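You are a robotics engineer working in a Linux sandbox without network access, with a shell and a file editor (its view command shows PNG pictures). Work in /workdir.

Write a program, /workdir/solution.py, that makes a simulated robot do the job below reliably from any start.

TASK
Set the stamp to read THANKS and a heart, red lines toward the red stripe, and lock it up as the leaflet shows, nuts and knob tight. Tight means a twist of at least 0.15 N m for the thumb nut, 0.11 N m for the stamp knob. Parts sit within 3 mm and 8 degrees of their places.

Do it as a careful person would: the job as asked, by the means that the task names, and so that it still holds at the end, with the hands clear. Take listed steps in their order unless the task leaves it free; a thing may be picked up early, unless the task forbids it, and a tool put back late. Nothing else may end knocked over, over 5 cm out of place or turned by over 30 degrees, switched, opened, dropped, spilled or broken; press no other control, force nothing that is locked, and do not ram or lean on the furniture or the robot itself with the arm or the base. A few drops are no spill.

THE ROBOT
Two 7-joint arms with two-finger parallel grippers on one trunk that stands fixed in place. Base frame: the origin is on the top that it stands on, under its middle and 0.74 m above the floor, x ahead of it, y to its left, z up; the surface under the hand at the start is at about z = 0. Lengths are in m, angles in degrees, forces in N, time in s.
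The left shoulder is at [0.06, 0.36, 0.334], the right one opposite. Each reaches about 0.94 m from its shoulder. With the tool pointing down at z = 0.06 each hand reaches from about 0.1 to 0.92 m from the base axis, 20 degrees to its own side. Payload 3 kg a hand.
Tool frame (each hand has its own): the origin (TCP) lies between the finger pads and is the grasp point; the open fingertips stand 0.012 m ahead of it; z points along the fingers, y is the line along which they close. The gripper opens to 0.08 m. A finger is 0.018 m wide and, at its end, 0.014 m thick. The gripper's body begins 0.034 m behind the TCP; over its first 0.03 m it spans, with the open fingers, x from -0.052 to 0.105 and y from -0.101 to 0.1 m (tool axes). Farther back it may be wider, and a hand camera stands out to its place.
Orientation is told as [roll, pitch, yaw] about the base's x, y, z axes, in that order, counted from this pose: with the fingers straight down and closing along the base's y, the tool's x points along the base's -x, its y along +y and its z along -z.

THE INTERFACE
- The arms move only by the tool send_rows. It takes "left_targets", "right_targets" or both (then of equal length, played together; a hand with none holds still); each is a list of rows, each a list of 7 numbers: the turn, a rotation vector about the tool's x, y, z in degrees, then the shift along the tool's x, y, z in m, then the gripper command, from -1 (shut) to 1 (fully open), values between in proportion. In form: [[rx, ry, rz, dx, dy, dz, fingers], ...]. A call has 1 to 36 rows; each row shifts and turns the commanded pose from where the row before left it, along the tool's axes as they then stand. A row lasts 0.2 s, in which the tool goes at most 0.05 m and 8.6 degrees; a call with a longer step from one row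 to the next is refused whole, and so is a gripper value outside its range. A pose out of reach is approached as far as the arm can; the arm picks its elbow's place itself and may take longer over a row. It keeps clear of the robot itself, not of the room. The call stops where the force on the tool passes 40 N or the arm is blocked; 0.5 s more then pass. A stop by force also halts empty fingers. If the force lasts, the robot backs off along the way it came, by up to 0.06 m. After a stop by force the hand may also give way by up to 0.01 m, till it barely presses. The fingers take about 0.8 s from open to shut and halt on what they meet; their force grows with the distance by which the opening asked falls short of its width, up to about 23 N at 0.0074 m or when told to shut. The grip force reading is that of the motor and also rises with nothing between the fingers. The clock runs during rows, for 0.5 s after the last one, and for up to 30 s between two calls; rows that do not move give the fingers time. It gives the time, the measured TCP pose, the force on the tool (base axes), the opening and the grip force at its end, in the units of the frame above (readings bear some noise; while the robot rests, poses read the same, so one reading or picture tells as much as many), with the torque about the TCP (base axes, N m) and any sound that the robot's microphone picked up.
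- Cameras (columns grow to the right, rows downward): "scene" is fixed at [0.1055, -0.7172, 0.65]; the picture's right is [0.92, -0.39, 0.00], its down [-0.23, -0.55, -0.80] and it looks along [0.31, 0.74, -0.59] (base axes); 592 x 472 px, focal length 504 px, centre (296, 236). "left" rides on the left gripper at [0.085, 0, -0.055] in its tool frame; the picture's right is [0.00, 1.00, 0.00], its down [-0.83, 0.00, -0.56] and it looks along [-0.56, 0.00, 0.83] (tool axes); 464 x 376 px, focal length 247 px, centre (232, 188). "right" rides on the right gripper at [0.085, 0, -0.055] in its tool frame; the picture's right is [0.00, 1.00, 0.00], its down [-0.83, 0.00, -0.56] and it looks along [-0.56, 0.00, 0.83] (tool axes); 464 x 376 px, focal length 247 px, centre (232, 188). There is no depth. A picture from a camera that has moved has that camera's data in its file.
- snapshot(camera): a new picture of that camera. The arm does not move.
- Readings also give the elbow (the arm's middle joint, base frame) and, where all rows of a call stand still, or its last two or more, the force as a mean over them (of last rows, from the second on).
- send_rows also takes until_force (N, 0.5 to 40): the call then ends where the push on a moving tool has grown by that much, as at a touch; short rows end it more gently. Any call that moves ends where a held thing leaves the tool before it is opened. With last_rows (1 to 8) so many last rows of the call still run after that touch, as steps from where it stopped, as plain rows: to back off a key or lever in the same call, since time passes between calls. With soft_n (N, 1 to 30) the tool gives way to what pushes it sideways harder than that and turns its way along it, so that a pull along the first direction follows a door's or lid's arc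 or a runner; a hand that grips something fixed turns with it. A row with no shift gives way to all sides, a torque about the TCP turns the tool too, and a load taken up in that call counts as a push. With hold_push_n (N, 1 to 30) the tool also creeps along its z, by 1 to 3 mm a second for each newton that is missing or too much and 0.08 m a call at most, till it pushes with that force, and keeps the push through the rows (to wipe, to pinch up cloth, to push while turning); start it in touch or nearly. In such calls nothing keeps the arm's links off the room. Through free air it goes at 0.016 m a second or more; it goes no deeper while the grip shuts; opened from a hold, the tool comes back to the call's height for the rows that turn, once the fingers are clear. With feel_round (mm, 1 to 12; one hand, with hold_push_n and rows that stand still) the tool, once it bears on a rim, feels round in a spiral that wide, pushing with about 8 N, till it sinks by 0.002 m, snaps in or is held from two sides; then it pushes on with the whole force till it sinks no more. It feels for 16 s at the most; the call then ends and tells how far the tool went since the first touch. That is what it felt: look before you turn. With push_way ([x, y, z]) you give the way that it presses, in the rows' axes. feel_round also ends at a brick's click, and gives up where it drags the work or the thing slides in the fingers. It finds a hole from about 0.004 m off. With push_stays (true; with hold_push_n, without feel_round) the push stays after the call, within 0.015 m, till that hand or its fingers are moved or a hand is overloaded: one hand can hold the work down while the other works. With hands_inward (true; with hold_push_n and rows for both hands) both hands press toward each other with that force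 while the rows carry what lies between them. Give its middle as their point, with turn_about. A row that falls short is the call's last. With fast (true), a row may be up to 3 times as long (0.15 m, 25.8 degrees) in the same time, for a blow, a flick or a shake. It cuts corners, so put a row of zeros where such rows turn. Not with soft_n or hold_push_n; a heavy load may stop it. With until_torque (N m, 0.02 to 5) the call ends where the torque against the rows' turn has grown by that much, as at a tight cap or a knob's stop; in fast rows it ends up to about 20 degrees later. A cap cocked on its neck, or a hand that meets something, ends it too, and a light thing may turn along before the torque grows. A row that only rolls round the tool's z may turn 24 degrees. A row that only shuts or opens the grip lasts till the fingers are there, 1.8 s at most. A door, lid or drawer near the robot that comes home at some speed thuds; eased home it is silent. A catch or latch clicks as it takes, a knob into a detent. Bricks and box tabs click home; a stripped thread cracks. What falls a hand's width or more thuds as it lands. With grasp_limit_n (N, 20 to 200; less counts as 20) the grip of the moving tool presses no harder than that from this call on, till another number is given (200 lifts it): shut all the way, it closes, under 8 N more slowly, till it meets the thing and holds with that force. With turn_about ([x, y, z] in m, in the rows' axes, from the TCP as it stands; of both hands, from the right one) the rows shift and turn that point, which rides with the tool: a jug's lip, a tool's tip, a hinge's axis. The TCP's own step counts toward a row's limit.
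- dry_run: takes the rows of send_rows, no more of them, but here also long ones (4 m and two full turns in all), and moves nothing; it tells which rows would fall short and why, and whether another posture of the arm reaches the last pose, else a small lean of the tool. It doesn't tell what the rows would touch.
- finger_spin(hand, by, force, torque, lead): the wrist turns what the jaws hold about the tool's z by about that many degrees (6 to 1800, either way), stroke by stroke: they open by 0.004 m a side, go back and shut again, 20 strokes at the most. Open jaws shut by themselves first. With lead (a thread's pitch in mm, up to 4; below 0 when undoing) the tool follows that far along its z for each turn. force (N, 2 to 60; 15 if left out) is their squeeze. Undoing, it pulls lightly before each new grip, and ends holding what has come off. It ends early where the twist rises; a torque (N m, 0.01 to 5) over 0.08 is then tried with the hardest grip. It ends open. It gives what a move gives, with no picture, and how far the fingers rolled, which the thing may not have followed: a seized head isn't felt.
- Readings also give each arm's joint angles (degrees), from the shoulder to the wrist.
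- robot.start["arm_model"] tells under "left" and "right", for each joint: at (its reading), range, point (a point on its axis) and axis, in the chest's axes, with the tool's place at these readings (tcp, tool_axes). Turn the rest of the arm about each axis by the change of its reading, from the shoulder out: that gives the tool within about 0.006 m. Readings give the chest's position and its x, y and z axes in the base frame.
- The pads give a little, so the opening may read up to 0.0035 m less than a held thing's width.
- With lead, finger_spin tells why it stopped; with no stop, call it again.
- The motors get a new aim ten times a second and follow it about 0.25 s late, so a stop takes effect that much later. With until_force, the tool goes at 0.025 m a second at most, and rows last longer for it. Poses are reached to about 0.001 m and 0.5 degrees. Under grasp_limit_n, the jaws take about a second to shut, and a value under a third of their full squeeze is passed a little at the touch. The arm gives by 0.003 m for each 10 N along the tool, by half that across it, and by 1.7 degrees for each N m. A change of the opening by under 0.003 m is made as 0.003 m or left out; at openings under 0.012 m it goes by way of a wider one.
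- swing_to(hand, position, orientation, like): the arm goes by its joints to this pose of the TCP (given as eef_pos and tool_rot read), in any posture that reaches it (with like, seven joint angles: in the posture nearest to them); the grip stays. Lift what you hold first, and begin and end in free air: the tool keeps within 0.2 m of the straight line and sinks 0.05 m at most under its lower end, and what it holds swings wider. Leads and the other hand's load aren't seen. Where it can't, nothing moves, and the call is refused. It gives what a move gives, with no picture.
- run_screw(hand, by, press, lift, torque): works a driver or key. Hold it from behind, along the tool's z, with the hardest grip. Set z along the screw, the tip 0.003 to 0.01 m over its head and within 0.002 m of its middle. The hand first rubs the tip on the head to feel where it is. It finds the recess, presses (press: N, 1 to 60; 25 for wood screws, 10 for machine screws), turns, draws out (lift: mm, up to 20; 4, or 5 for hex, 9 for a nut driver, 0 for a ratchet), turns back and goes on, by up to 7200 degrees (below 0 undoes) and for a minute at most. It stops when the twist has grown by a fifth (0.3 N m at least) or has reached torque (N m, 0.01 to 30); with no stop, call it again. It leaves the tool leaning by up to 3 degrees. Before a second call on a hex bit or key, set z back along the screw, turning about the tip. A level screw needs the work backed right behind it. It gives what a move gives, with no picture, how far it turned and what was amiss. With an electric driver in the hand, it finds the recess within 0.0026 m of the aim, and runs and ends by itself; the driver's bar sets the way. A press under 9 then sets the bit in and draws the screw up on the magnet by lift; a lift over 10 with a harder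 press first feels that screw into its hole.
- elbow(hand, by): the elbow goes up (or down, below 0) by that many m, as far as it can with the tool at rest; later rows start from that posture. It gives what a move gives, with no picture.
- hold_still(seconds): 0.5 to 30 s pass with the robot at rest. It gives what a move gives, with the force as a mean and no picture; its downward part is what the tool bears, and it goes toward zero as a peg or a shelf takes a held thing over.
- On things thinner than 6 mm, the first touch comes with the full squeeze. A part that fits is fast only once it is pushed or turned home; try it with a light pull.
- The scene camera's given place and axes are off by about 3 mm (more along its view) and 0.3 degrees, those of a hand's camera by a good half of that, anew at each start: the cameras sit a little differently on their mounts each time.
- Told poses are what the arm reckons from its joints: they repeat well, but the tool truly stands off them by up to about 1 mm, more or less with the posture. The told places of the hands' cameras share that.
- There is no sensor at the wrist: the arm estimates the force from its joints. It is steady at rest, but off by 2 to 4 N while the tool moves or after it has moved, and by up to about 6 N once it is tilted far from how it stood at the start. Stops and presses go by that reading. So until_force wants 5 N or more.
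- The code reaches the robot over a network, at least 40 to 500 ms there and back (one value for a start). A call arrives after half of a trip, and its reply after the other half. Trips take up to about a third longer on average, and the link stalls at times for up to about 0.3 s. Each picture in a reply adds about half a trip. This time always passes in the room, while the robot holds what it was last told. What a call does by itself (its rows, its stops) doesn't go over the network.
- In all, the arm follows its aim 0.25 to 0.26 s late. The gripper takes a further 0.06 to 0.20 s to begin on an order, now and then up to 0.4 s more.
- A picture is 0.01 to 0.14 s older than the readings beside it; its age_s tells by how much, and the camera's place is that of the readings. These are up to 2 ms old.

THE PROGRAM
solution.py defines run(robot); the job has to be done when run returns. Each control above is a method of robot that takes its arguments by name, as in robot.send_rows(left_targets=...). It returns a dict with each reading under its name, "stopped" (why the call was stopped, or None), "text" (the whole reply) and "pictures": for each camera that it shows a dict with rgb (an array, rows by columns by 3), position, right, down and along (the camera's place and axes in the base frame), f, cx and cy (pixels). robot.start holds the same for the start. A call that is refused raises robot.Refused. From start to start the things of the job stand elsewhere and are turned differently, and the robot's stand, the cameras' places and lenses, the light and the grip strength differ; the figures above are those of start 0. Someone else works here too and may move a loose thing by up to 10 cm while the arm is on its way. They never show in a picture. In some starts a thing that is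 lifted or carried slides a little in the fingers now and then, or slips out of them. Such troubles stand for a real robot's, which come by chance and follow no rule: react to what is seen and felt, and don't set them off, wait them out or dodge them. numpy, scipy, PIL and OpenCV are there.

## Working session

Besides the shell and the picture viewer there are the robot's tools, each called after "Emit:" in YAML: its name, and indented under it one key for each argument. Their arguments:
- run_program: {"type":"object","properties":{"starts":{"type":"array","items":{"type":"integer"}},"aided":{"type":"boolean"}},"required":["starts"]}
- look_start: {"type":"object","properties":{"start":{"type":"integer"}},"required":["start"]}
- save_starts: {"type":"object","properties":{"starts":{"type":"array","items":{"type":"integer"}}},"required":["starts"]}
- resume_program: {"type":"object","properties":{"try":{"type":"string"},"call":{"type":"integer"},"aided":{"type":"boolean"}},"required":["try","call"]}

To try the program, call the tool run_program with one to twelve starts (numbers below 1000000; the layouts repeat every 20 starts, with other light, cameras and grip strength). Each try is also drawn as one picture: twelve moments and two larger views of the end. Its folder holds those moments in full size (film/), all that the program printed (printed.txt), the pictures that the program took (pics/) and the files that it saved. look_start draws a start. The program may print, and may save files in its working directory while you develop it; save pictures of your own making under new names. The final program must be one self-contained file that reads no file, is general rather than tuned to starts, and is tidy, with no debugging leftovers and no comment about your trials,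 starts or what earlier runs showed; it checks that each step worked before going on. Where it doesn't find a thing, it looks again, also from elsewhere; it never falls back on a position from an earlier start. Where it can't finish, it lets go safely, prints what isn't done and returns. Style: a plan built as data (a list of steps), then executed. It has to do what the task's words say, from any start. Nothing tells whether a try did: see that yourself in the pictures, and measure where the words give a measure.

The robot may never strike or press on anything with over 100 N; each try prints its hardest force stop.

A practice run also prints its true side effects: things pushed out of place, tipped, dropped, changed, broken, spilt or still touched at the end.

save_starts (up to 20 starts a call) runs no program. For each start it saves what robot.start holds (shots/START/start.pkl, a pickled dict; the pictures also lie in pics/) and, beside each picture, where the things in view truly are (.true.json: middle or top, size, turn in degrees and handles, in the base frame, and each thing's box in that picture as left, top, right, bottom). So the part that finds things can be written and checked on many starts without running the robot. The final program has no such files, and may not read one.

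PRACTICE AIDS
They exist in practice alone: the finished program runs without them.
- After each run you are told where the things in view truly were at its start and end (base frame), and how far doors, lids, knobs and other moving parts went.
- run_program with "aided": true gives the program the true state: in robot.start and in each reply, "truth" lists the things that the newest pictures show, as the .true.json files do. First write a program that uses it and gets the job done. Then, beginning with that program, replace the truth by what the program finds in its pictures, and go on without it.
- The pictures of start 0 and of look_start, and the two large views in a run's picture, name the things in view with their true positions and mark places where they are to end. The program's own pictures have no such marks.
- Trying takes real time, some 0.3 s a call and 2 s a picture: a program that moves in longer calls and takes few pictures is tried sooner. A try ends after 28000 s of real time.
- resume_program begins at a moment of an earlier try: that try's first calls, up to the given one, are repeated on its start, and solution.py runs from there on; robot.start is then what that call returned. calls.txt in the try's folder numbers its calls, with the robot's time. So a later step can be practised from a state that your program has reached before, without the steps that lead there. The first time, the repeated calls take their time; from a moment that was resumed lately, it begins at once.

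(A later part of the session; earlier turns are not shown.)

```bash
cd /workdir && cat src/a_head.py src/b_geometry.py src/c_kinematics.py src/d_arm.py
```

```text
"""Sets a letter stamp to THANKS and a heart and locks it up.

The hand cameras find the parts, which are then fitted with models of their edges.
Every part is moved by the same means: choose an arm and a grip that are clear at both
ends, look again from close by, take it, measure it in the fingers, seat it, check it.
Lengths are in m; poses are 4 x 4 matrices in the base frame.
"""
import itertools
from contextlib import suppress
from dataclasses import dataclass, field, replace
from functools import cache, cached_property, partial

import cv2
import numpy as np
from scipy import ndimage
from scipy.spatial import ConvexHull
from scipy.spatial.transform import Rotation


# ---------------------------------------------------------------- geometry

UP = np.array([0.0, 0.0, 1.0])
DOWNWARD = np.diag([-1.0, 1.0, -1.0])


def rot(axis, degrees):
    """Rotation matrices about the axis 0, 1 or 2, for one angle or an array of them."""
    a = np.radians(degrees)
    i, j = (axis + 1) % 3, (axis + 2) % 3
    m = np.zeros(np.shape(a) + (3, 3))
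    m[..., axis, axis] = 1
    m[..., i, i] = m[..., j, j] = np.cos(a)
    m[..., j, i] = np.sin(a)
    m[..., i, j] = -np.sin(a)
    return m


def pose(place=(0, 0, 0), turn=None):
    m = np.eye(4)
    m[:3, 3] = place
    if turn is not None:
        m[:3, :3] = turn
    return m


def inverse(m):
    return pose(-m[:3, :3].T @ m[:3, 3], m[:3, :3].T)


def apply(m, points):
    return np.asarray(points) @ m[:3, :3].T + m[:3, 3]


def shifted(m, by):
    return pose(m[:3, 3] + by, m[:3, :3])


def nudged(m, step):
    """The pose after a shift and a turn about its own origin, both in base axes."""
    return pose(m[:3, 3] + step[:3], Rotation.from_rotvec(step[3:]).as_matrix() @ m[:3, :3])


def unit(v):
    return v / np.maximum(np.linalg.norm(v, axis=-1, keepdims=True), 1e-12)


def angle(a, b):
    return float(np.degrees(np.arccos(np.clip(unit(a) @ unit(b), -1, 1))))


def turn_onto(a, b):
    """The least rotation that takes one direction onto another."""
    return Rotation.from_rotvec(unit(np.cross(a, b)) * np.radians(angle(a, b))).as_matrix()


def tilt(m):
    return angle(m[:3, 2], UP)


def gap(a, b):
    """Distance and angle between two poses."""
    turn = Rotation.from_matrix(a[:3, :3].T @ b[:3, :3]).magnitude()
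    return float(np.linalg.norm(a[:3, 3] - b[:3, 3])), float(np.degrees(turn))


def heading(v):
    return float(np.degrees(np.arctan2(v[1], v[0])))


def wrap(degrees, low=-180.0):
    return (degrees - low) % 360 + low


def tool_pose(place, yaw=0.0, pitch=0.0):
    """A tool pointing down; a pitch above 0 raises the camera's side."""
    return pose(place, rot(2, yaw) @ rot(1, pitch) @ DOWNWARD)


def lattice(low, high, step):
    """Points on the faces of a box."""
    axes = [np.linspace(a, b, max(2, int(np.ceil((b - a) / step)) + 1)) for a, b in zip(low, high)]
    points = np.array(list(itertools.product(*axes)))
    return points[(np.isclose(points, low) | np.isclose(points, high)).any(1)]


@dataclass
class Solid:
    """A box or, with a profile of (radius, height) pairs, a turned body round its own z."""
    at: np.ndarray
    half: np.ndarray
    profile: np.ndarray = None

    def moved(self, by):
        return Solid(by @ self.at, self.half, self.profile)

    @property
    def extent(self):
        return np.abs(self.at[:3, :3]) @ self.half

    @property
    def corners(self):
        return apply(self.at, self.half * list(itertools.product((-1, 1), repeat=3)))

    def distance(self, points):
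        local = (points - self.at[:3, 3]) @ self.at[:3, :3]
        over = np.abs(local) - self.half
        if self.profile is not None:
            radius = np.interp(local[:, 2], self.profile[:, 1], self.profile[:, 0])
            over[:, 0] = np.hypot(local[:, 0], local[:, 1]) - radius
            over[:, 1] = -1
        return np.linalg.norm(np.maximum(over, 0), axis=1) + np.minimum(over.max(1), 0)


def box(low, high):
    """A box between two corners, given in mm."""
    low, high = np.array(low) / 1000, np.array(high) / 1000
    return Solid(pose((low + high) / 2), (high - low) / 2)


def turned(profile, x=0.0):
    """A turned body from (radius, height) pairs in mm, from the bottom up."""
    profile = np.array(profile) / 1000
    middle, radius = (profile[0, 1] + profile[-1, 1]) / 2, profile[:, 0].max()
    half = np.array([radius, radius, profile[-1, 1] - middle])
    return Solid(pose((x / 1000, 0, middle)), half, profile - (0, middle))


def clearance(solids, points, reach=0.05, table=True):
    """Distance of points from the solids and the table's plane; exact where under the reach."""
    flat = points.reshape(-1, 3)
    nearest = flat[:, 2].copy() if table else np.full(len(flat), reach)
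    low, high = flat.min(0, initial=9) - reach, flat.max(0, initial=-9) + reach
    for solid in solids:
        middle, extent = solid.at[:3, 3], solid.extent
        if (middle + extent > low).all() and (middle - extent < high).all():
            nearest = np.minimum(nearest, solid.distance(flat))
    return nearest.reshape(points.shape[:-1])


def floor(solids, points, grow=0.0):
    """The height of the solids' tops under some points, with their outlines grown a little."""
    heights = np.zeros(len(points))
    low, high = points.min(0)[:2] - 0.01, points.max(0)[:2] + 0.01
    for solid in solids:
        middle, extent = solid.at[:3, 3], solid.extent
        if ((middle + extent)[:2] > low).all() and ((middle - extent)[:2] < high).all():
            under = solid.distance(points * (1, 1, 0) + middle * UP) < grow
            heights[under] = np.maximum(heights[under], middle[2] + extent[2])
    return heights


# ---------------------------------------------------------------- the arms' build

UPPER_ARM = np.array([0.0825, 0.0, 0.316])
FOREARM = np.array([-0.0825, 0.0, 0.384])
WRIST_TO_TCP = np.array([-0.088, 0.0, 0.207])
MOST_FOLDED = 165.0
WRIST_FROM_SHOULDER = 0.274
FINGER_TIP = 0.012
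HAND_BODY = np.vstack([
    lattice((-0.025, -0.101, -0.045), (0.025, 0.101, -0.034), 0.013),
    lattice((-0.052, -0.101, -0.11), (0.034, 0.101, -0.045), 0.022),
    lattice((0.03, -0.008, -0.075), (0.07, 0.008, -0.055), 0.02),
    lattice((0.068, -0.016, -0.08), (0.102, 0.016, -0.05), 0.016)])
FINGER = np.vstack([
    lattice((-0.009, 0.0, -0.008), (0.009, 0.014, FINGER_TIP), 0.005),
    lattice((-0.01, 0.004, -0.022), (0.01, 0.02, -0.012), 0.01),
    lattice((-0.011, 0.008, -0.034), (0.011, 0.027, -0.026), 0.01)])
# Balls that cover the links: (link, x, y, z, radius); link 0 is the foot, 5 the hand.
BALLS = np.array(
    [(0, 0, 0, z, r) for z, r in ((-0.29, 0.095), (-0.2, 0.07), (-0.1, 0.07), (0, 0.085))]
    + [(1, 0, 0, 0.11, 0.06), (1, 0, 0, 0.21, 0.06), (1, 0.0825, 0, 0.316, 0.085)]
    + [(2, -0.0825, 0, z, 0.06) for z in (0.1, 0.19)]
    + [(3, 0, 0, -0.09, 0.06), (3, 0, 0, 0, 0.075)]
    + [(4, -0.088, 0, z, r) for z, r in ((-0.035, 0.064), (0.01, 0.058), (0.065, 0.052))]
    + [(5, 0, y, -0.072, 0.036) for y in (-0.075, -0.0375, 0, 0.0375, 0.075)]
    + [(5, 0.087, 0, -0.06, 0.024)])
LINK_OF, RADII, WRIST_BALL = BALLS[:, 0].astype(int), BALLS[:, 4], 10
MAST = box((-60, -60, 0), (60, 60, 1000))


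def hand_points(opening):
    finger = FINGER + (0, opening / 2, 0)
    return np.vstack([finger, finger * (1, -1, 1), HAND_BODY])


class Chain:
    """Forward and inverse kinematics of one arm, in the joint angles that it reads."""

    def __init__(self, model, chest):
        self.shoulder = np.array(model["point"][0]) + chest
        self.low, self.high = np.array(model["range"]).T
        self.high[3] = min(self.high[3], MOST_FOLDED)
        side = np.sign(model["axis"][0][2])
        self.signs = np.array([side, 1, side, 1, side, 1, side])

    def frames(self, joints):
        """Axes and origins of the six links, for an array of postures."""
        q = np.atleast_2d(joints) * self.signs
        upper = rot(2, q[:, 0]) @ rot(1, q[:, 1]) @ rot(2, q[:, 2])
        fore = upper @ rot(1, q[:, 3])
        rolled = fore @ rot(2, q[:, 4])
        wrist = rolled @ rot(1, q[:, 5])
        root = np.broadcast_to(self.shoulder, (len(q), 3))
        elbow = root + upper @ UPPER_ARM
        centre = elbow + fore @ FOREARM
        axes = [rot(2, q[:, 0]), upper, fore, rolled, wrist, wrist @ rot(2, q[:, 6])]
        origins = [root, root, elbow, centre, centre, centre + wrist @ WRIST_TO_TCP]
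        return np.stack(axes, 1), np.stack(origins, 1)

    def tool(self, joints):
        axes, origins = self.frames(joints)
        return pose(origins[0, 5], axes[0, 5])

    def balls(self, joints):
        axes, origins = self.frames(joints)
        return origins[:, LINK_OF] + np.einsum("nbij,bj->nbi", axes[:, LINK_OF], BALLS[:, 1:4])

    def margin(self, joints):
        return np.minimum(joints - self.low, self.high - joints)

    def solve(self, tool):
        """The postures that reach a pose, one family for each angle of the last joint."""
        q7 = np.arange(self.low[6] + 2, self.high[6], 2.0) * self.signs[6]
        wrist = tool[:3, :3] @ rot(2, -q7)
        line = tool[:3, 3] - wrist @ WRIST_TO_TCP - self.shoulder
        a, b = np.linalg.norm(UPPER_ARM), np.linalg.norm(FOREARM)
        cosine = ((line ** 2).sum(1) - a * a - b * b) / (2 * a * b)
        q4 = np.degrees(np.arccos(np.clip(cosine, -1, 1))) + angle(UPPER_ARM, FOREARM)
        u = rot(1, -q4) @ UPPER_ARM + FOREARM
        w = np.einsum("nji,nj->ni", wrist, line)
        sine = -w[:, 1] / u[:, 0]
        real = (np.abs(cosine) < 1) & (np.abs(sine) < 1)
        q4, q7, u, w, wrist = q4[real], q7[real], u[real], w[real], wrist[real]
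        found = []
        first = np.degrees(np.arcsin(sine[real]))
        for q5 in (first, 180 - first):
            q6 = np.degrees(np.arctan2(u[:, 0] * np.cos(np.radians(q5)), u[:, 2])
                            - np.arctan2(w[:, 0], w[:, 2]))
            m = wrist @ rot(1, -q6) @ rot(2, -q5) @ rot(1, -q4)
            q1 = np.degrees(np.arctan2(m[:, 1, 2], m[:, 0, 2]))
            q2 = np.degrees(np.arccos(np.clip(m[:, 2, 2], -1, 1)))
            q3 = np.degrees(np.arctan2(m[:, 2, 1], -m[:, 2, 0]))
            found.append(np.stack([q1, q2, q3, q4, q5, q6, q7], 1))
            found.append(np.stack([q1 + 180, -q2, q3 + 180, q4, q5, q6, q7], 1))
        joints = wrap(np.vstack(found) * self.signs, self.low)
        return joints[self.margin(joints).min(1) > 2]

    def strain(self, joints):
        """How awkward postures are: near the joints' ends, or wound up."""
        tight = np.maximum(0, 1 - self.margin(joints) / (20, 20, 20, 9, 20, 20, 25)) ** 2
        wound = (joints[:, [0, 2, 4]] / (200, 110, 100)) ** 2
        return 3 * tight.sum(1) + wound.sum(1) + 2 * (joints[:, 3] < 45)


# ---------------------------------------------------------------- moving an arm

PARKED = np.array([-35.0, -25.0, 0.0, 140.0, 0.0, 65.0, -35.0])


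class Setback(Exception):
    """Something did not go as planned; the step may be tried again."""


class NotFound(Exception):
    """Something that the job needs is nowhere to be seen."""


class Arm:
    """One arm with its gripper and camera."""

    def __init__(self, robot, name, readings):
        self.robot, self.name, self.readings = robot, name, readings
        self.chain = Chain(robot.start["arm_model"][name], np.array(readings["chest position"]))
        self.other = None
        self.aim, self.opening = self.tool, self.width
        self.load = np.zeros((0, 3))
        self.random = np.random.default_rng(0)
        self.mount = self.told_mount = inverse(self.tool) @ told_pose(robot.start["pictures"][name])
        self.pad_offsets, self.dead_ends = [], []

    def reading(self, what):
        return np.array(self.readings[f"{self.name}_{what}"], float)

    @property
    def tool(self):
        turn = Rotation.from_euler("xyz", self.reading("tool_rot"), degrees=True).as_matrix()
        return pose(self.reading("eef_pos"), turn @ DOWNWARD)

    @property
    def joints(self):
        return self.reading("joint angles")

    @property
    def width(self):
        return float(self.reading("width"))

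    def call(self, control, **arguments):
        reply = getattr(self.robot, control)(**arguments)
        self.readings.update(reply)
        return reply

    def look(self):
        picture = self.robot.snapshot(camera=self.name)["pictures"][self.name]
        if len(self.pad_offsets) < 3 and self.width > 0.07:
            self.calibrate(View(picture, self.tool, self.told_mount, self.width))
        return View(picture, self.tool, self.mount, self.width)

    def calibrate(self, view):
        """Corrects the camera's place on the hand by where it sees the finger pads."""
        guesses = [shifted(view.tool, far * view.camera[:3, 2]) for far in np.linspace(-0.01, 0.01, 41)]
        at, support = search(pads_shape(view.opening), guesses, view, 0.005, leeway(4, 0.001), level=False, margin=0)
        if support > 0.7:
            self.pad_offsets.append(apply(inverse(view.tool), at[:3, 3]))
            self.mount = shifted(self.told_mount, -np.median(self.pad_offsets, axis=0))

    # -- short moves along a line

    def line(self, goal, step=0.03, rests=0, **options):
        """Moves along a straight line; tells why it stopped, or None."""
        shift = goal[:3, 3] - self.aim[:3, 3]
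        turn = Rotation.from_matrix(self.aim[:3, :3].T @ goal[:3, :3]).as_rotvec()
        count = int(np.ceil(max(1, np.linalg.norm(shift) / step, np.linalg.norm(turn) / 0.13)))
        count = min(count, 36 - rests)
        fingers = float(np.clip(self.opening / 0.04 - 1, -1, 1))
        rows = []
        for i in range(count):
            axes = self.aim[:3, :3] @ Rotation.from_rotvec(turn * i / count).as_matrix()
            rows.append(np.r_[np.degrees(turn) / count, shift @ axes / count, fingers].tolist())
        rows += [[0.0] * 6 + [fingers]] * rests
        reply = self.call("send_rows", **{f"{self.name}_targets": rows}, **options)
        distance, turned = gap(self.tool, goal)
        off_aim = distance > 0.004 or turned > 2
        self.aim = self.tool if reply["stopped"] or off_aim or "hold_push_n" in options else goal
        return reply["stopped"] or ("fell short" if off_aim and "hold_push_n" not in options else None)

    def move(self, goal, **options):
        stopped = self.line(goal, **options)
        if stopped:
            raise Setback(f"the {self.name} hand did not arrive: {stopped}")

    def rise(self, by):
        self.move(shifted(self.aim, by * UP), step=0.015)

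    def grip(self, opening):
        self.opening = opening
        self.line(self.aim)

    # -- postures and long moves

    def room(self, joints, solids):
        """Clearance of the links from the room and the robot, for each posture."""
        balls = self.chain.balls(joints)
        links, ends, roots = (LINK_OF > 0) & (LINK_OF < 5), LINK_OF > 2, LINK_OF < 2

        def apart(mine, theirs, their_radii):
            d = np.linalg.norm(balls[:, mine, None] - theirs[:, None], axis=-1)
            return (d - RADII[mine, None] - their_radii).min((1, 2))

        return np.min([
            (clearance(solids, balls[:, links], 0.12) - RADII[links]).min(1),
            apart(ends, balls[:, roots], RADII[roots]),
            apart(LINK_OF > 0, self.other.chain.balls(PARKED), RADII),
            np.linalg.norm(balls[:, WRIST_BALL] - self.other.chain.shoulder, axis=1) - WRIST_FROM_SHOULDER], axis=0)

    def postures(self, tool, solids, near=None):
        """Clear postures for a pose with their costs, the best first."""
        joints = self.chain.solve(tool)
        if not len(joints):
            return joints, np.zeros(0)
        room = self.room(joints, solids)
        cost = self.chain.strain(joints) + 40 * np.maximum(0, 0.03 - room)
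        for dead_end in self.dead_ends:
            cost += 3 * (np.abs(joints - dead_end).max(1) < 25)
        if near is not None:
            cost += (((joints - near) / (150, 100, 150, 150, 150, 150, 500)) ** 2).sum(1)
        order = np.argsort(cost)
        order = order[room[order] > 0.005]
        return joints[order], cost[order]

    def posture(self, tools, solids, near=None):
        """The best posture for the first pose from which the others lie close by, and its cost."""
        first, costs = self.postures(tools[0], solids, near)
        for tool in tools[1:]:
            others, other_costs = self.postures(tool, solids) if len(first) else (first, costs)
            if not len(others):
                return None, np.inf
            change = np.abs(first[:, None] - others).max(2)
            costs = costs + (other_costs / 2 + np.where(change < 22, change / 40, np.inf)).min(1)
        if not len(first) or not np.isfinite(costs.min()):
            return None, np.inf
        return first[costs.argmin()], float(costs.min())

    def leg_rise(self, start, end, solids):
        """How high the tool rises between two postures, or None if that way is not clear."""
        count = int(np.abs(end - start).max() / 2.5) + 4
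        joints = np.linspace(start, end, count)
        axes, origins = (part[:, 5] for part in self.chain.frames(joints))
        straight = np.linspace(origins[0], origins[-1], count)
        if (np.linalg.norm(origins - straight, axis=1).max() > 0.16
                or origins[:, 2].min() < min(origins[0, 2], origins[-1, 2]) - 0.035):
            return None
        points = np.vstack([hand_points(self.width), self.load])[::2]
        hand = clearance(solids, origins[:, None] + points @ axes.transpose(0, 2, 1)).min(1)
        for room, wanted in ((hand, 0.012), (self.room(joints, solids), 0.005)):
            if room.min() < min(wanted, min(room[0], room[-1]) - 0.002):
                return None
        return origins[:, 2].max()

    def drawn_to(self, joints, place, direction):
        """A posture near the given one that has the tool near a place and a direction."""
        for _ in range(8):
            axes, origins = self.chain.frames(np.vstack([joints, joints + np.eye(7)]))
            state = np.hstack([origins[:, 5] * (0.4, 0.4, 1), 0.05 * axes[:, 5, :, 2]])
            slope = (state[1:] - state[0]).T
            miss = np.r_[place * (0.4, 0.4, 1), 0.05 * direction] - state[0]
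            joints = joints + slope.T @ np.linalg.solve(slope @ slope.T + 1e-6 * np.eye(6), miss)
            joints = np.clip(joints, self.chain.low + 5, self.chain.high - 5)
        return joints

    def routes(self, end, solids):
        """Clear chains of postures from here to the end: low and direct ones first."""
        start = self.joints
        a, b = self.chain.tool(start), self.chain.tool(end)
        ceiling = max(a[2, 3], b[2, 3]) + (0.03 if len(self.load) else 1.0)

        def between(legs, lift):
            return [self.drawn_to(start + t * (end - start),
                                  (1 - t) * a[:3, 3] + t * b[:3, 3] + lift * UP,
                                  unit((1 - t) * a[:3, 2] + t * b[:3, 2]))
                    for t in np.arange(1, legs) / legs]

        def over(lift):
            return [self.drawn_to(q, m[:3, 3] + lift * UP, m[:3, 2]) for q, m in ((start, a), (end, b))]

        def ways():
            for legs, lift in ((1, 0), (2, 0), (2, 0.015), (3, 0.015), (4, 0.015)):
                yield between(legs, lift), ceiling
            for lift in (0.03, 0.06, 0.12, 0.2):
                up, down = over(lift)
                for legs in (1, 2, 3):
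                    yield between(legs, lift), np.inf
                    yield [up] + between(legs, lift) + [down], np.inf
            for spread in np.linspace(8, 45, 150):
                middle = between(2, 0.1)[0] + self.random.normal(0, spread, 7)
                middle = np.clip(middle, self.chain.low + 8, self.chain.high - 8)
                up, down = over(0.08)
                yield [up, middle, down], np.inf

        for stops, highest in ways():
            chain = [start] + stops + [end]
            rises = (self.leg_rise(p, q, solids) for p, q in zip(chain, chain[1:]))
            if all(rise is not None and rise < highest for rise in rises):
                yield chain[1:]

    def swing(self, joints, tool=None):
        tool = self.chain.tool(joints) if tool is None else tool
        turn = Rotation.from_matrix(tool[:3, :3] @ DOWNWARD).as_euler("xyz", degrees=True)
        reply = self.call("swing_to", hand=self.name, position=tool[:3, 3].tolist(),
                          orientation=turn.tolist(), like=joints.tolist())
        if reply["stopped"] or gap(self.tool, tool)[0] > 0.005:
            self.aim = self.tool
            raise Setback(f"the {self.name} arm did not arrive: {reply['stopped']}")
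        self.aim = tool

    def travel(self, end, solids, tool=None):
        """Goes through free air to a posture."""
        for attempt in range(5):
            route = next(itertools.islice(self.routes(end, solids), 2 * attempt, None), None)
            if route is None:
                break
            try:
                for joints in route[:-1]:
                    self.swing(joints)
                return self.swing(end, tool)
            except self.robot.Refused:
                continue
        self.dead_ends.append(end)
        raise Setback(f"the {self.name} arm finds no clear way")
```

```bash
cd /workdir && cat src/e_shapes.py src/h_bench.py src/i_plan.py
```

```text
# ---------------------------------------------------------------- shapes and their edges

ANY, BRIGHT, DARK, RED, BRASS, BLUE = range(6)
POINT, TANGENT, INWARD, FACE_A, FACE_B = (slice(i, i + 3) for i in range(0, 15, 3))
CUE = 15


def edge_rows(points, tangent, inward, face_a, face_b, cue):
    """Samples of an edge. The cue names what the side called inward has more of."""
    columns = np.broadcast_arrays(points, tangent, inward, face_a, face_b)
    return np.hstack(columns + (np.full((len(points), 1), cue),))


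def segment(start, end, inward, face_a, face_b, cue=ANY, step=2.0):
    """Samples between two points given in mm."""
    start, end = np.array(start, float), np.array(end, float)
    count = max(2, round(np.linalg.norm(end - start) / step))
    points = start + np.outer((np.arange(count) + 0.5) / count, end - start)
    return edge_rows(points / 1000, unit(end - start), inward, face_a, face_b, cue)


def rectangle(low, high, z, cue=ANY, side=0, up=1, step=2.0):
    """The rim of a level face; side is 1 on a body, -1 round a hole and 0 round a print."""
    corners = [(low[0], low[1], z), (high[0], low[1], z), (high[0], high[1], z), (low[0], high[1], z)]
    rows = []
    for start, end in zip(corners, corners[1:] + corners[:1]):
        inward = np.cross(UP, unit(np.subtract(end, start)))
        rows.append(segment(start, end, inward, up * UP, -inward if side > 0 else up * UP, cue, step))
    return np.vstack(rows)


def cube_edges(half, bottom, top, with_top=True):
    rows = [rectangle((-half, -half), (half, half), bottom, side=1, up=-1)]
    if with_top:
        rows.append(rectangle((-half, -half), (half, half), top, side=1))
    for x, y in itertools.product((-1, 1), repeat=2):
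        rows.append(segment((x * half, y * half, bottom), (x * half, y * half, top),
                            (-x, -y, 0), (x, 0, 0), (0, y, 0)))
    return np.vstack(rows)


def circle(radius, z, cue=ANY, up=1, x=0.0, is_rim=False, step=2.0):
    a = np.linspace(0, 2 * np.pi, max(12, round(2 * np.pi * radius / step)), endpoint=False)
    out = np.stack([np.cos(a), np.sin(a), 0 * a], 1)
    return edge_rows((radius * out + (x, 0, z)) / 1000, np.cross(UP, out), -out, up * UP,
                     out if is_rim else up * UP, cue)


def silhouette(solid, eye, cue):
    """The outline of a turned body as an eye sees it, both in the part's axes."""
    profile = np.vstack([(0, solid.profile[0, 1]), solid.profile, (0, solid.profile[-1, 1])])
    eye = eye - solid.at[:3, 3]
    far, bearing = np.hypot(eye[0], eye[1]), np.arctan2(eye[1], eye[0])
    along = np.diff(profile, axis=0)
    normals = unit(along[:, ::-1] * (1, -1))

    def facing(i, a):
        return normals[i, 0] * (far * np.cos(a) - profile[i, 0]) + normals[i, 1] * (eye[2] - profile[i, 1])

    def lifted(pairs, a):
        r, z, a = np.broadcast_arrays(pairs[..., 0], pairs[..., 1], a + bearing)
        return np.stack([r * np.cos(a), r * np.sin(a), z], -1)

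    rows = [np.zeros((0, 16))]
    for i in range(1, len(along)):
        if normals[i - 1, 0] * normals[i, 1] > normals[i - 1, 1] * normals[i, 0]:
            a = np.linspace(-np.pi, np.pi, max(12, round(profile[i, 0] * 3200)), endpoint=False)
            a = a[facing(i - 1, a) * facing(i, a) < 0]
            rows.append(edge_rows(lifted(profile[i], a), lifted(np.array([1, 0]), a + np.pi / 2),
                                  -lifted(normals[i - 1] + normals[i], a), 0 * UP, 0 * UP, cue))
        count = round(np.linalg.norm(along[i]) / 0.0018)
        if count and facing(i, 0) * facing(i, np.pi) < 0:
            a = np.arccos(-facing(i, np.pi / 2) / (normals[i, 0] * far))
            pairs = profile[i] + np.outer((np.arange(count) + 0.5) / count, along[i])
            rows += [edge_rows(lifted(pairs, b), lifted(unit(along[i]), b), -lifted(normals[i], b),
                               0 * UP, 0 * UP, cue) for b in (a, -a)]
    rows = np.vstack(rows)
    rows[:, POINT] += solid.at[:3, 3]
    return rows


@dataclass(eq=False)
class Shape:
    """A part's bodies and edges, the origin amid its underside, and the tilts it can rest at."""
    name: str
    solids: list
    edges: np.ndarray = field(default_factory=lambda: np.zeros((0, 16)))
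    round_cue: int = ANY
    is_clear: bool = False
    tilts: tuple = (0,)
    enough: float = 0.66

    def outline(self, eye):
        """The samples of edges that face an eye, which is given in the part's axes."""
        sight = unit(eye - self.edges[:, POINT])
        a, b = ((self.edges[:, face] * sight).sum(1) for face in (FACE_A, FACE_B))
        rows = [self.edges[a * b < 0 if self.is_clear else np.maximum(a, b) > 0.1]]
        rows += [silhouette(solid, eye, self.round_cue) for solid in self.solids if solid.profile is not None]
        return np.vstack(rows)

    def placed(self, at):
        return [solid.moved(at) for solid in self.solids]

    def resting(self, spot, lean, bearing):
        """The pose in which the part rests, tilted toward a bearing, with its middle over a spot."""
        turn = rot(2, bearing) @ rot(1, lean)
        return pose(spot - ((self.skin - self.middle) @ turn[2]).min() * UP, turn) @ pose(-self.middle)

    @cached_property
    def middle(self):
        return (self.skin.min(0) + self.skin.max(0)) / 2

    @cached_property
    def skin(self):
        """Points all over the part."""
        points = []
        for solid in self.solids:
            if solid.profile is None:
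                local = lattice(-solid.half, solid.half, 0.006)
            else:
                local = np.vstack([rot(2, np.arange(0, 360, 30)) @ (r, 0, z) for r, z in solid.profile])
            points.append(apply(solid.at, local))
        return np.vstack(points)


WINDOWS = np.arange(-3, 4) * 21.0
STUDS = (-88.0, 88.0)
BLOCK = Shape(
    "block", [box((-9, -9, 14), (9, 9, 30)), box((-7, -7, 0), (7, 7, 14))],
    np.vstack([cube_edges(8.72, 14, 29.8), cube_edges(6.88, 2, 14, with_top=False),
               rectangle((-8.2, -8.2), (8.2, 8.2), 30, BRIGHT),
               rectangle((-6.4, -6.4), (6.4, 6.4), 0.5, RED, side=1, up=-1)]), tilts=(0, 90, 180), enough=0.5)
NUT = Shape(
    "nut", [turned([(7, 0), (7, 3), (11.8, 5), (11.8, 12.3), (11.2, 13)])],
    np.vstack([circle(3, 13, DARK), circle(3, 0, DARK, up=-1), circle(11.4, 12.8)]), BRASS,
    tilts=(0, 48, 90, 180))
KNOB = Shape(
    "knob", [turned([(11, 0), (11, 3), (7.7, 10), (7.4, 15), (16.7, 26), (17.2, 35), (13.8, 41), (8, 44)])],
    circle(3, 0, DARK, up=-1), tilts=(0, 76, 180))
PLATE = Shape(
    "plate", [box((-102, -18, 0), (102, 18, 6)), turned([(5, 6), (5, 8), (3, 8.1), (3, 16.3), (2.3, 17)])],
    np.vstack([rectangle((-102, -18), (102, 18), z, BLUE, side=1, up=up, step=4.0) for z, up in ((0, -1), (6, 1))]),
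    BRASS, is_clear=True)
KNOB_STUD = Shape("stud", PLATE.solids[1:], round_cue=BRASS)
FRAME = Shape(
    "frame", [box((-102, -20, 0), (102, 20, 14))]
    + [turned([(8, 14), (8, 30), (3, 30.1), (3, 44.2), (2.3, 44.9)], x) for x in STUDS],
    np.vstack([rectangle((-102, -20), (102, 20), 14, side=1, step=5.0),
               rectangle((-60, -18.4), (60, -14.6), 14, RED, step=5.0)]
              + [rectangle((x - 7.25, -7.25), (x + 7.25, 7.25), 14, DARK, step=5.0) for x in WINDOWS]))


def pads_shape(opening):
    """The edges of the fingers' dark pads, in the tool's axes."""
    edges, x, rear, tip, back = [], 8.8, -7.9, 9.8, -5.6
    for side in (-1, 1):
        inner, outer = side * (500 * opening + 2.5), side * (500 * opening + 9.4)
        edges += [segment((x, inner, tip), (x, outer - side, tip), -UP, (1, 0, 0), (1, 0, 0), DARK, 1),
                  segment((rear, inner, back), (rear, outer - 2 * side, back), (1, 0, 0), -UP, -UP, DARK, 1),
                  segment((x, outer, tip - 1), (x, outer, back + 2), (0, -side, 0), (1, 0, 0), (1, 0, 0), DARK, 1)]
    return Shape("pads", [], np.vstack(edges))


# ---------------------------------------------------------------- what lies where

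BOARD_TOP = 0.006
# The fixtures in the frame's axes: x runs the way the stamp reads, y away from the stripe.
BOARD = box((-380, -190, -6), (380, 130, 0))
RESTS = [box((x - 4, 31, 0), (x + 4, 60, 10)) for x in (185, 305)]
BRACKETS = [box((x - 10, -27, 0), (x + 10, 27, 12)) for x in (-99, 99)]
BARS = ([box((-102, y - 6.25, 0), (102, y + 6.25, 14)) for y in (-13.75, 13.75)]
        + [box((a + 7.5, -8, 0), (b - 7.5, 8, 14)) for a, b in zip([-109.5, *WINDOWS], [*WINDOWS, 109.5])])
LEAFLET = box((-220, -4, 0), (220, 30, 300)).moved(pose((0, 0.143, -0.006), rot(0, -27)))
WALL = box((-900, 340, -6), (900, 400, 900))
UNSEEN_ROOM = [MAST, box((120, -900, 0), (900, 900, 90)), box((480, -900, 0), (900, 900, 290)),
               box((680, -900, 0), (900, 900, 900))]


@dataclass(eq=False)
class Thing:
    shape: Shape
    at: np.ndarray
    doubt: float = 1.0
    glyph: str = None
    sharpness: float = 0.0
    is_loose: bool = True
    last_view: View = None

    @property
    def middle(self):
        return apply(self.at, self.shape.middle)

    @property
    def solids(self):
        return self.shape.placed(self.at)


class Plan:
    """A view redrawn as a plan of the surface under the camera."""

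    def __init__(self, view, level, step):
        reach = 1.35 * (view.eye[2] - level)
        steps = np.arange(-reach, reach, step)
        offsets = np.dstack([*np.meshgrid(steps, steps), np.zeros((len(steps),) * 2)])
        self.view, self.level, self.step = view, level, step
        self.points = offsets + (*view.eye[:2], level)
        self.pixels = view.project(self.points)
        self.shown = (self.of(view.free) > 3) & (np.linalg.norm(offsets, axis=2) < reach)

    def of(self, image):
        return sample(image, self.pixels)

    def covered(self, solids):
        """The cells that some solids hide, with a rim of 3 mm."""
        mask, eye = np.zeros(self.shown.shape, np.uint8), self.view.eye
        for solid in solids:
            rays = solid.corners - eye
            cells = (eye + rays * (self.level - eye[2]) / np.minimum(rays[:, 2:], -0.02) - self.points[0, 0]) / self.step
            cv2.fillConvexPoly(mask, cv2.convexHull(np.int32(cells[:, :2].round())), 1)
        return ndimage.binary_dilation(mask, iterations=round(0.003 / self.step))


def towards(eye, point, height):
    """The point at some height on the line from an eye through a point."""
    return eye + (point - eye) * (height - eye[2]) / (point[2] - eye[2])


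def apart(shape, a, b):
    """The mean distance between a part's points in two poses."""
    return np.linalg.norm(apply(a, shape.skin) - apply(b, shape.skin), axis=1).mean()


def coloured(shape, view, points):
    """Which points have the part's colour."""
    pixels = view.project(points)
    red, blue, light = (sample(image, pixels) for image in (view.redness, view.blueness, view.lightness))
    if shape is KNOB:
        return (red > 0.24) & (blue > -0.52) & (light < -0.6)
    if shape is BLOCK:
        return (red > -0.03) & ((blue > -0.58) | (light < -1.1))
    return (red > -0.05) & (blue < -0.48)


def looks_like(shape, at, view):
    """Whether the part's colour fills a fitted outline; of the clear plate, the stud's."""
    body = PLATE.solids[1] if shape is PLATE else max(shape.solids, key=lambda solid: solid.half.prod())
    points = apply(at @ body.at, lattice(-0.5 * body.half, 0.5 * body.half, 0.003))
    points = points[view.shows(points)]
    return len(points) > 0 and coloured(shape, view, points).mean() > 0.45


class Bench:
    """The frame, the fixtures round it and the loose things, as last seen."""

    def __init__(self):
        self.frame = None
        self.things = []

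    def fixed(self, solids):
        return [solid.moved(self.frame) for solid in solids]

    def low_solids(self, things):
        return self.fixed([BOARD, *RESTS, *BRACKETS, *BARS, *FRAME.solids[1:]]) + [s for thing in things for s in thing.solids]

    def solids(self, without=None):
        if self.frame is None:
            return UNSEEN_ROOM
        others = [thing for thing in self.things if thing is not without]
        return [MAST] + self.fixed([LEAFLET, WALL]) + self.low_solids(others)

    def obstacles(self, without):
        """The solids that stand on the board and round it."""
        return [solid for solid in self.solids(without) if solid.at[2, 3] > BOARD_TOP]

    def bearers(self, shape, without=None):
        """The solids on which a part may come to lie."""
        return self.low_solids(thing for thing in self.things if thing is not without
                               and (PLATE in (shape, thing.shape) or not thing.is_loose))

    def screens(self, without=None):
        """The solids that can hide something."""
        return self.low_solids([]) + self.opaque(without)

    def opaque(self, without=None):
        return [solid for thing in self.things if thing is not without for solid in thing.solids[thing.shape.is_clear:]]

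    # -- the frame

    def find_frame(self, view):
        """Looks for the red stripe, and for the frame along it."""
        plan = Plan(view, BOARD_TOP + 0.014, 0.001)
        patches, count = ndimage.label((plan.of(view.redness) > 0.55) & plan.shown)
        for index in range(1, count + 1):
            points = plan.points[patches == index]
            middle = points.mean(0)
            along = np.linalg.svd(points - middle, full_matrices=False)[2][0]
            if not 0.11 < np.ptp(points @ along) < 0.13:
                continue
            guesses = [pose(middle, rot(2, heading(along) + turn)) @ pose((0, 0.0165, -0.014)) for turn in (0, 180)]
            at, support = search(FRAME, guesses, view, 0.003, leeway((3, 3, 0.1), (0.01, 0.01, 2)))
            if support > 0.6:
                self.frame = at
                return

    def refit_frame(self, view, place):
        """Measures the frame anew, so that it is right at the given place in its own axes."""
        at, support = search(FRAME, [self.frame], view, 0.003, leeway((3, 3, 0.7), (0.3, 0.3, 0.7)), self.opaque())
        if support < 0.3:
            raise Setback("the frame is not to be seen in its place")
        level = pose(self.frame[:3, 3], rot(2, heading(at[:3, 0])))
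        self.frame = shifted(level, (apply(at, place) - apply(level, place)) * (1, 1, 0))

    def stud_offset(self, view):
        """How far the stud of the plate, which has some play, stands off the frame's middle."""
        expected = self.frame @ pose((0, 0, 0.03))
        at, support = search(KNOB_STUD, [expected], view, 0.002, leeway((1, 1, 0.05), 0.01))
        offset = (at - expected)[:3, 3] * (1, 1, 0)
        return offset if support > 0.5 and np.linalg.norm(offset) < 0.0025 else np.zeros(3)

    # -- resting poses

    def settled(self, shape, at, eye, without=None):
        """A pose eased into a natural rest, and along the line of sight to a likely height."""
        up = at[2, :3]
        lean = min(shape.tilts, key=lambda degrees: abs(degrees - tilt(at)))
        bearing = 90 * round(heading(up) / 90) if shape is BLOCK else heading(up)
        ease = pose(shape.middle, turn_onto(rot(2, bearing) @ rot(1, lean) @ UP, up)) @ pose(-shape.middle)
        if apart(shape, at @ ease, at) < 0.0014:
            at = at @ ease
        skin = apply(at, shape.skin)
        least = (floor(self.fixed([BOARD]), skin, -0.0025) - skin[:, 2]).max()
        most = (floor(self.bearers(shape, without), skin, 0.0025) - skin[:, 2]).max()
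        sight = eye - apply(at, shape.middle)
        return shifted(at, sight * np.clip(0, least, most) / max(sight[2], 0.5 * np.linalg.norm(sight)))

    def rests_of_plate(self, stud, eye, yaws, without):
        """Poses of the plate with its stud seen at a place, borne by whatever is under it."""
        underside, solids = PLATE.skin[PLATE.skin[:, 2] < 0.001], self.bearers(PLATE, without)
        poses = []
        for yaw, grow in itertools.product(yaws, (-0.002, 0.002)):
            flat = pose(stud * (1, 1, 0), rot(2, yaw))
            heights = floor(solids, apply(flat, underside), grow)
            faces = ConvexHull(np.vstack([underside + heights[:, None] * UP, -UP])).equations
            face = min(faces[faces[:, 2] > 0.1], key=lambda face: -face[3] / face[2])
            at = flat @ pose(-face[3] / face[2] * UP, turn_onto(UP, face[:3]))
            middle = apply(at, PLATE.middle)
            at = shifted(at, towards(eye, stud, middle[2]) - middle)
            if not poses or apart(PLATE, at, poses[-1]) > 0.001:
                poses.append(at)
        return poses

    def rests(self, shape, spot, eye, without):
        """Poses in which a part may rest, seen at a spot."""
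        if shape is PLATE:
            return self.rests_of_plate(spot, eye, range(0, 180, 3), without)
        poses, under = [], spot + lattice((-0.01, -0.01, 0), (0.01, 0.01, 0), 0.02)
        for level, lean in itertools.product({*floor(self.bearers(shape, without), under).round(3)}, shape.tilts):
            yaws = range(0, 360, 15) if lean % 180 else range(0, 90, 15) if shape is BLOCK else [0]
            middle = towards(eye, spot, apply(shape.resting(level * UP, lean, 0), shape.middle)[2])
            poses += [shape.resting(np.r_[middle[:2], level], lean, yaw) for yaw in yaws]
        return poses

    # -- finding and following things

    def spots(self, view):
        """Places that stand out from their surroundings and that nothing known explains."""
        plan = Plan(view, 0.015, 0.0015)
        nearest = ndimage.distance_transform_edt(~plan.shown, return_distances=False, return_indices=True)
        colours = plan.of(np.dstack([view.lightness, 2 * view.redness, 2 * view.blueness]))[tuple(nearest)]
        usual = (cv2.medianBlur(np.uint8(np.clip(50 * colours + 150, 0, 255)), 45) - 150.0) / 50
        known = self.fixed([LEAFLET, *RESTS, *BRACKETS]) + self.opaque()
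        bare_frame = plan.covered(self.fixed(FRAME.solids)) & (colours[..., 2] > -0.36)
        unknown = plan.shown & ~plan.covered(known) & ~bare_frame
        oddness = blurred(np.minimum(np.linalg.norm(colours - usual, axis=2), 1) * unknown, 3.5)
        peaks = (oddness == ndimage.maximum_filter(oddness, 13)) & (oddness > 0.15)
        return plan.points[peaks][np.argsort(-oddness[peaks])]

    def fitted(self, shape, guesses, view, reach, without):
        """The best resting pose near some guesses, and its support: 0 if it can't be the part."""
        screens, tipping = self.screens(without), 0.3 if shape is PLATE else 3
        at, _ = search(shape, guesses, view, reach, leeway((5, 5, 0.5), (tipping, tipping, 8)), screens)
        at = self.settled(shape, at, view.eye, without)
        at, support = fit(shape, at, view, leeway((3, 3, 0.1), (0.1, 0.1, 5)), screens, (2, 1.2))
        core = apply(at, (shape.middle + shape.skin) / 2)
        is_real = (Trace(view, shape, at, screens).share > 0.4 and looks_like(shape, at, view)
                   and clearance(screens, core).min() > -0.001)
        return at, support if is_real else 0.0

    def identified(self, spot, view, without=None):
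        """The part that best explains a spot, with its pose and support."""
        around = spot + np.array(list(itertools.product(range(-14, 15, 2), range(-14, 15, 2), [0]))) / 1000
        best = None, None, 0.0
        for shape, cells, reach in ((BLOCK, 20, 0.016), (NUT, 30, 0.012), (KNOB, 40, 0.02), (PLATE, 6, 0.005)):
            if coloured(shape, view, around).sum() >= cells:
                at, support = self.fitted(shape, self.rests(shape, spot, view.eye, without), view, reach, without)
                if support > max(shape.enough, best[2]):
                    best = shape, at, support
        return best

    def record(self, thing, at, view):
        """Takes a sighting, unless a better one of the thing in the same place is known."""
        thing.last_view, doubt = view, view.doubt(apply(at, thing.shape.middle))
        if apart(thing.shape, at, thing.at) > 1.5 * max(doubt, thing.doubt):
            thing.doubt, thing.sharpness = 1.0, 0.0
        reading = read_label(view, at, self.screens(thing)) if thing.shape is BLOCK else None
        if reading and reading[2] > 0.7 * thing.sharpness:
            thing.glyph, quarters, thing.sharpness = reading
            at, thing.at = at @ quarters, thing.at @ quarters
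        if doubt < 1.2 * thing.doubt:
            thing.at, thing.doubt = at, doubt

    def follow(self, thing, view):
        """Fits a known thing anew where a view shows its place, and forgets it if it is gone."""
        shape, guesses = thing.shape, [thing.at]
        share, doubt = Trace(view, shape, thing.at, self.screens(thing)).share, view.doubt(thing.middle)
        if share < 0.45 or doubt > 0.0045:
            return
        if shape is PLATE:
            guesses = self.rests_of_plate(thing.middle, view.eye, [heading(thing.at[:3, 0])], thing)
        at, support = self.fitted(shape, guesses, view, 0.004, thing)
        if support < 0.75:
            other, other_at, other_support = self.identified(thing.middle, view, thing)
            if other_support > support + 0.06:
                at, support = other_at, other_support
                thing.shape, thing.at, thing.doubt, thing.sharpness = other, at, 1.0, 0.0
        if support > thing.shape.enough - 0.1:
            self.record(thing, at, view)
        elif share > 0.75:
            self.things.remove(thing)

    def notice(self, view):
        """Brings what is known up to date with a view."""
        if self.frame is None:
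            self.find_frame(view)
        if self.frame is None:
            return
        for thing in [thing for thing in self.things if thing.is_loose]:
            self.follow(thing, view)
        for spot in self.spots(view):
            if view.shows(spot[None], self.opaque())[0]:
                shape, at, _ = self.identified(spot, view)
                if shape:
                    self.things.append(Thing(shape, at))
                    self.record(self.things[-1], at, view)


# ---------------------------------------------------------------- the plan

@dataclass
class Step:
    """A part and its place in the frame's axes."""
    title: str
    shape: Shape
    place: tuple
    entry: float
    glyph: str = None
    thread: float = 0.0
    torque: float = 0.0

    def suits(self, thing):
        return thing.shape is self.shape and (self.glyph is None or thing.glyph == self.glyph)


# entry: how far above its place the part first meets the stamp; thread: how far it then screws down.
PLAN = [
    *(Step(f"set the {glyph} block", BLOCK, (x / 1000, 0, 0), entry=0.014, glyph=glyph)
      for glyph, x in zip([*"THANKS", HEART], WINDOWS)),
    Step("lay the plate over the studs", PLATE, (0, 0, 0.03), entry=0.015),
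    *(Step(f"tighten the {side} thumb nut", NUT, (x / 1000, 0, 0.042), entry=0.003, thread=0.006, torque=0.24)
      for side, x in zip(("left", "right"), STUDS)),
    Step("tighten the knob", KNOB, (0, 0, 0.044), entry=0.003, thread=0.006, torque=0.2)]
```

```bash
cd /workdir && cat dev/dig.py dev/x_log.py dev/shim.py && grep -n "" runs/019_start5/log.txt | sed -n '/^[0-9]*:#126/,/^[0-9]*:#147/p' | cut -c1-230 | head -60
```

```text
import sys,re
# digest: one line per event that is out of the ordinary
for d in sys.argv[1:]:
    print('==',d); L=open(d+'/log.txt').read().split('\n'); t=0;n=0; cur=''; line=''
    for l in L:
        m=re.match(r'  #(\d+) \S+ \S+ t(\d+)',l)
        if m: n,t=m.groups()
        if 'REFUSED' in l: line+=' REF'
        elif l.startswith('> do'): line=f'#{n} t{t} '+l[5:].replace('set the ','').replace('tighten the ','')[:12]+':'
        elif l.startswith('< choose'): m=re.search(r'(left|right) .*lean(\d+)',l); line+=f' {m[1][0].upper()}{m[2]}'
        elif 'feel_round' in l: line+=' feel'+re.search(r"feel_round': (\d)",l)[1]
        elif l.startswith('< shows_in') and 'False' in l: line+=f' ?#{n}'
        elif 'finger_spin' in l: line+=' s'
        elif l.startswith(('> set_down','> put_back')): line+=' '+l.split()[1]
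        elif l.startswith('  hold support'):
            m=re.match(r'  hold support (\S+) moved \[(.*)\] (\S+)deg',l); v=[float(x) for x in m[2].split()]
            if max(map(abs,v))>1.5 or float(m[3])>3 or float(m[1])<.5: line+=f' [#{n} s{m[1]} {v[0]:.0f},{v[1]:.0f},{v[2]:.0f} {float(m[3]):.0f}d]'
        elif l.startswith('done'): print(line); line=''
        elif l.startswith(('set the','lay the','tighten the','looking round','clearing')): line+=f' !#{n} '+l.split(': ',1)[1][:48]
        elif l.startswith(('stopped','Traceback','real time')) or 'Error' in l: print(line[:900],l[:100]); line=''


# ======== development logging
import time as _t2
def _truth(job,thing):
    T=[t for t in job.arms[0].robot.last.get('truth',[]) if thing.shape.name in t['name'] and not 'frame' in t['name']]
    t=min(T,key=lambda t:np.linalg.norm(thing.middle-t['centre']),default=None)
    if t is None: return ''
    e=(thing.middle-t['centre'])*1000
    return f"| {t['name']} err(tool) {(e@job.arm.tool[:3,:3]).round(1)} tilt {tilt(thing.at):.1f}/{t['tilt']} yaw {heading(thing.at[:3,0]):.1f}/{t['yaw']}"
def _wrap(cls,name,after=None):
    f=getattr(cls,name)
    def g(self,*a,**k):
        t=_t2.process_time()
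        if not after: print('>',name,*[getattr(x,'title',None) or getattr(getattr(x,'shape',None),'name','') for x in a])
        r=f(self,*a,**k)
        if after: print(f'< {name} cpu{_t2.process_time()-t:.1f}',after(self,r,*a))
        return r
    setattr(cls,name,g)
def _desc(t): return f"{t.glyph or t.shape.name}@{t.middle.round(3).tolist()}t{tilt(t.at):.0f}".replace(' ','')
for _n in('take','seat','set_down','put_back','screw_down','secure','recover','do'): _wrap(Job,_n)
_wrap(Job,'shows_in_place',lambda s,r,*a:r)
_wrap(Bench,'stud_offset',lambda s,r,*a:(r*1000).round(1))
_wrap(Job,'survey',lambda s,r:' '.join(map(_desc,s.bench.things))+f' frame {s.bench.frame[:3,3]}')
_wrap(Job,'find',lambda s,r,st:_desc(r)+_truth(s,r))
_wrap(Job,'choose_grip',lambda s,r,*a:f"{r.arm.name} cost{r.cost:.1f} open{r.opening:.3f} z{r.tool[2,3]:.4f} lean{angle(r.tool[:3,2],-UP):.0f}")
_wrap(Job,'look',lambda s,r:f"n{len(s.bench.things)}")
_wrap(Job,'look_at_hold',lambda s,r:f"{(s.hold[:3,3]*1000).round(1)} ax{np.degrees(np.arcsin(s.hold[:2,2])).round(1)} {_truth(s,s.held)}")
_wrap(Bench,'refit_frame',lambda s,r,*a:f"{s.frame[:3,3]} {heading(s.frame[:3,0]):.2f}")
_mh=measured_hold
def measured_hold(*a):
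    h,s=_mh(*a); print(f'  hold support {s:.2f} moved {((h-a[1])[:3,3]*1000).round(1)} {gap(h,a[1])[1]:.1f}deg'); return h,s

# ======== development shim (not part of the final program)
import pickle as _pk, time as _tm, traceback as _tb
_LOG=open('log.txt','w'); _REC=open('rec.pkl','wb'); _print=print
np.set_printoptions(precision=4,suppress=True,linewidth=200)
def print(*a,**k): _print(*a,file=_LOG,flush=True)
class _Spy:
    def __init__(s,r):
        s.r=r; s.start=r.start; s.Refused=r.Refused; s.n=0; s.last=r.start
        if 'left' not in s.start['pictures'] or 'right' not in s.start['pictures']:
            s.start=dict(r.start); s.start.update(r.hold_still(seconds=0.5)); s.start['pictures']={c:r.snapshot(camera=c)['pictures'][c] for c in('left','right','scene')}
        _pk.dump(s.start,_REC)
    def __getattr__(s,name):
        def f(**k):
            s.n+=1
            h=k.get('hand') or k.get('camera') or ('left' if 'left_targets' in k else 'right')
            o={a:b for a,b in k.items() if a not in('hand','left_targets','right_targets','position','orientation','like','camera')}
            try: r=getattr(s.r,name)(**k)
            except s.r.Refused as e:
                print(f'  #{s.n} {name} {h} REFUSED {e}',np.round(k.get('position',[]),3),np.round(k.get('like',[]))); _pk.dump((name,k,str(e)),_REC); _REC.flush(); raise
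            s.last=r
            q=dict(r)
            if q.get('pictures'): q['pictures']={c:dict(p,rgb=cv2.imencode('.png',np.asarray(p['rgb']))[1]) for c,p in q['pictures'].items()}
            _pk.dump((name,k,q),_REC); _REC.flush()
            if h+'_eef_pos' in r:
                ex=[x[:150] for x in r['text'].split('\n') if not x.startswith(('left_','right_','chest','clock','right joints','left joints'))]
                J=np.round(r[h+'_joint angles']).astype(int).tolist()
                dj=f" dJ{np.abs(np.array(r[h+'_joint angles'])-k['like']).max():.0f}" if 'like' in k else ''
                print(f"  #{s.n} {name} {h[0]} t{r['clock']:.0f} {r[h+'_eef_pos']} {r[h+'_tool_rot']} F{r[h+'_contact_force']} w{r[h+'_width']} J{J}{dj}".replace(', ',','),o or '',ex or '')
            else: print(f'  #{s.n} {name} {h}')
            return r
        return f
_run=run
def run(robot):
    t=_tm.time()
    try: _run(_Spy(robot))
    except Exception:
        print(_tb.format_exc()); _print('CRASH',_tb.format_exc()[-400:])
    print('real time',_tm.time()-t,'cpu',_tm.process_time())
```

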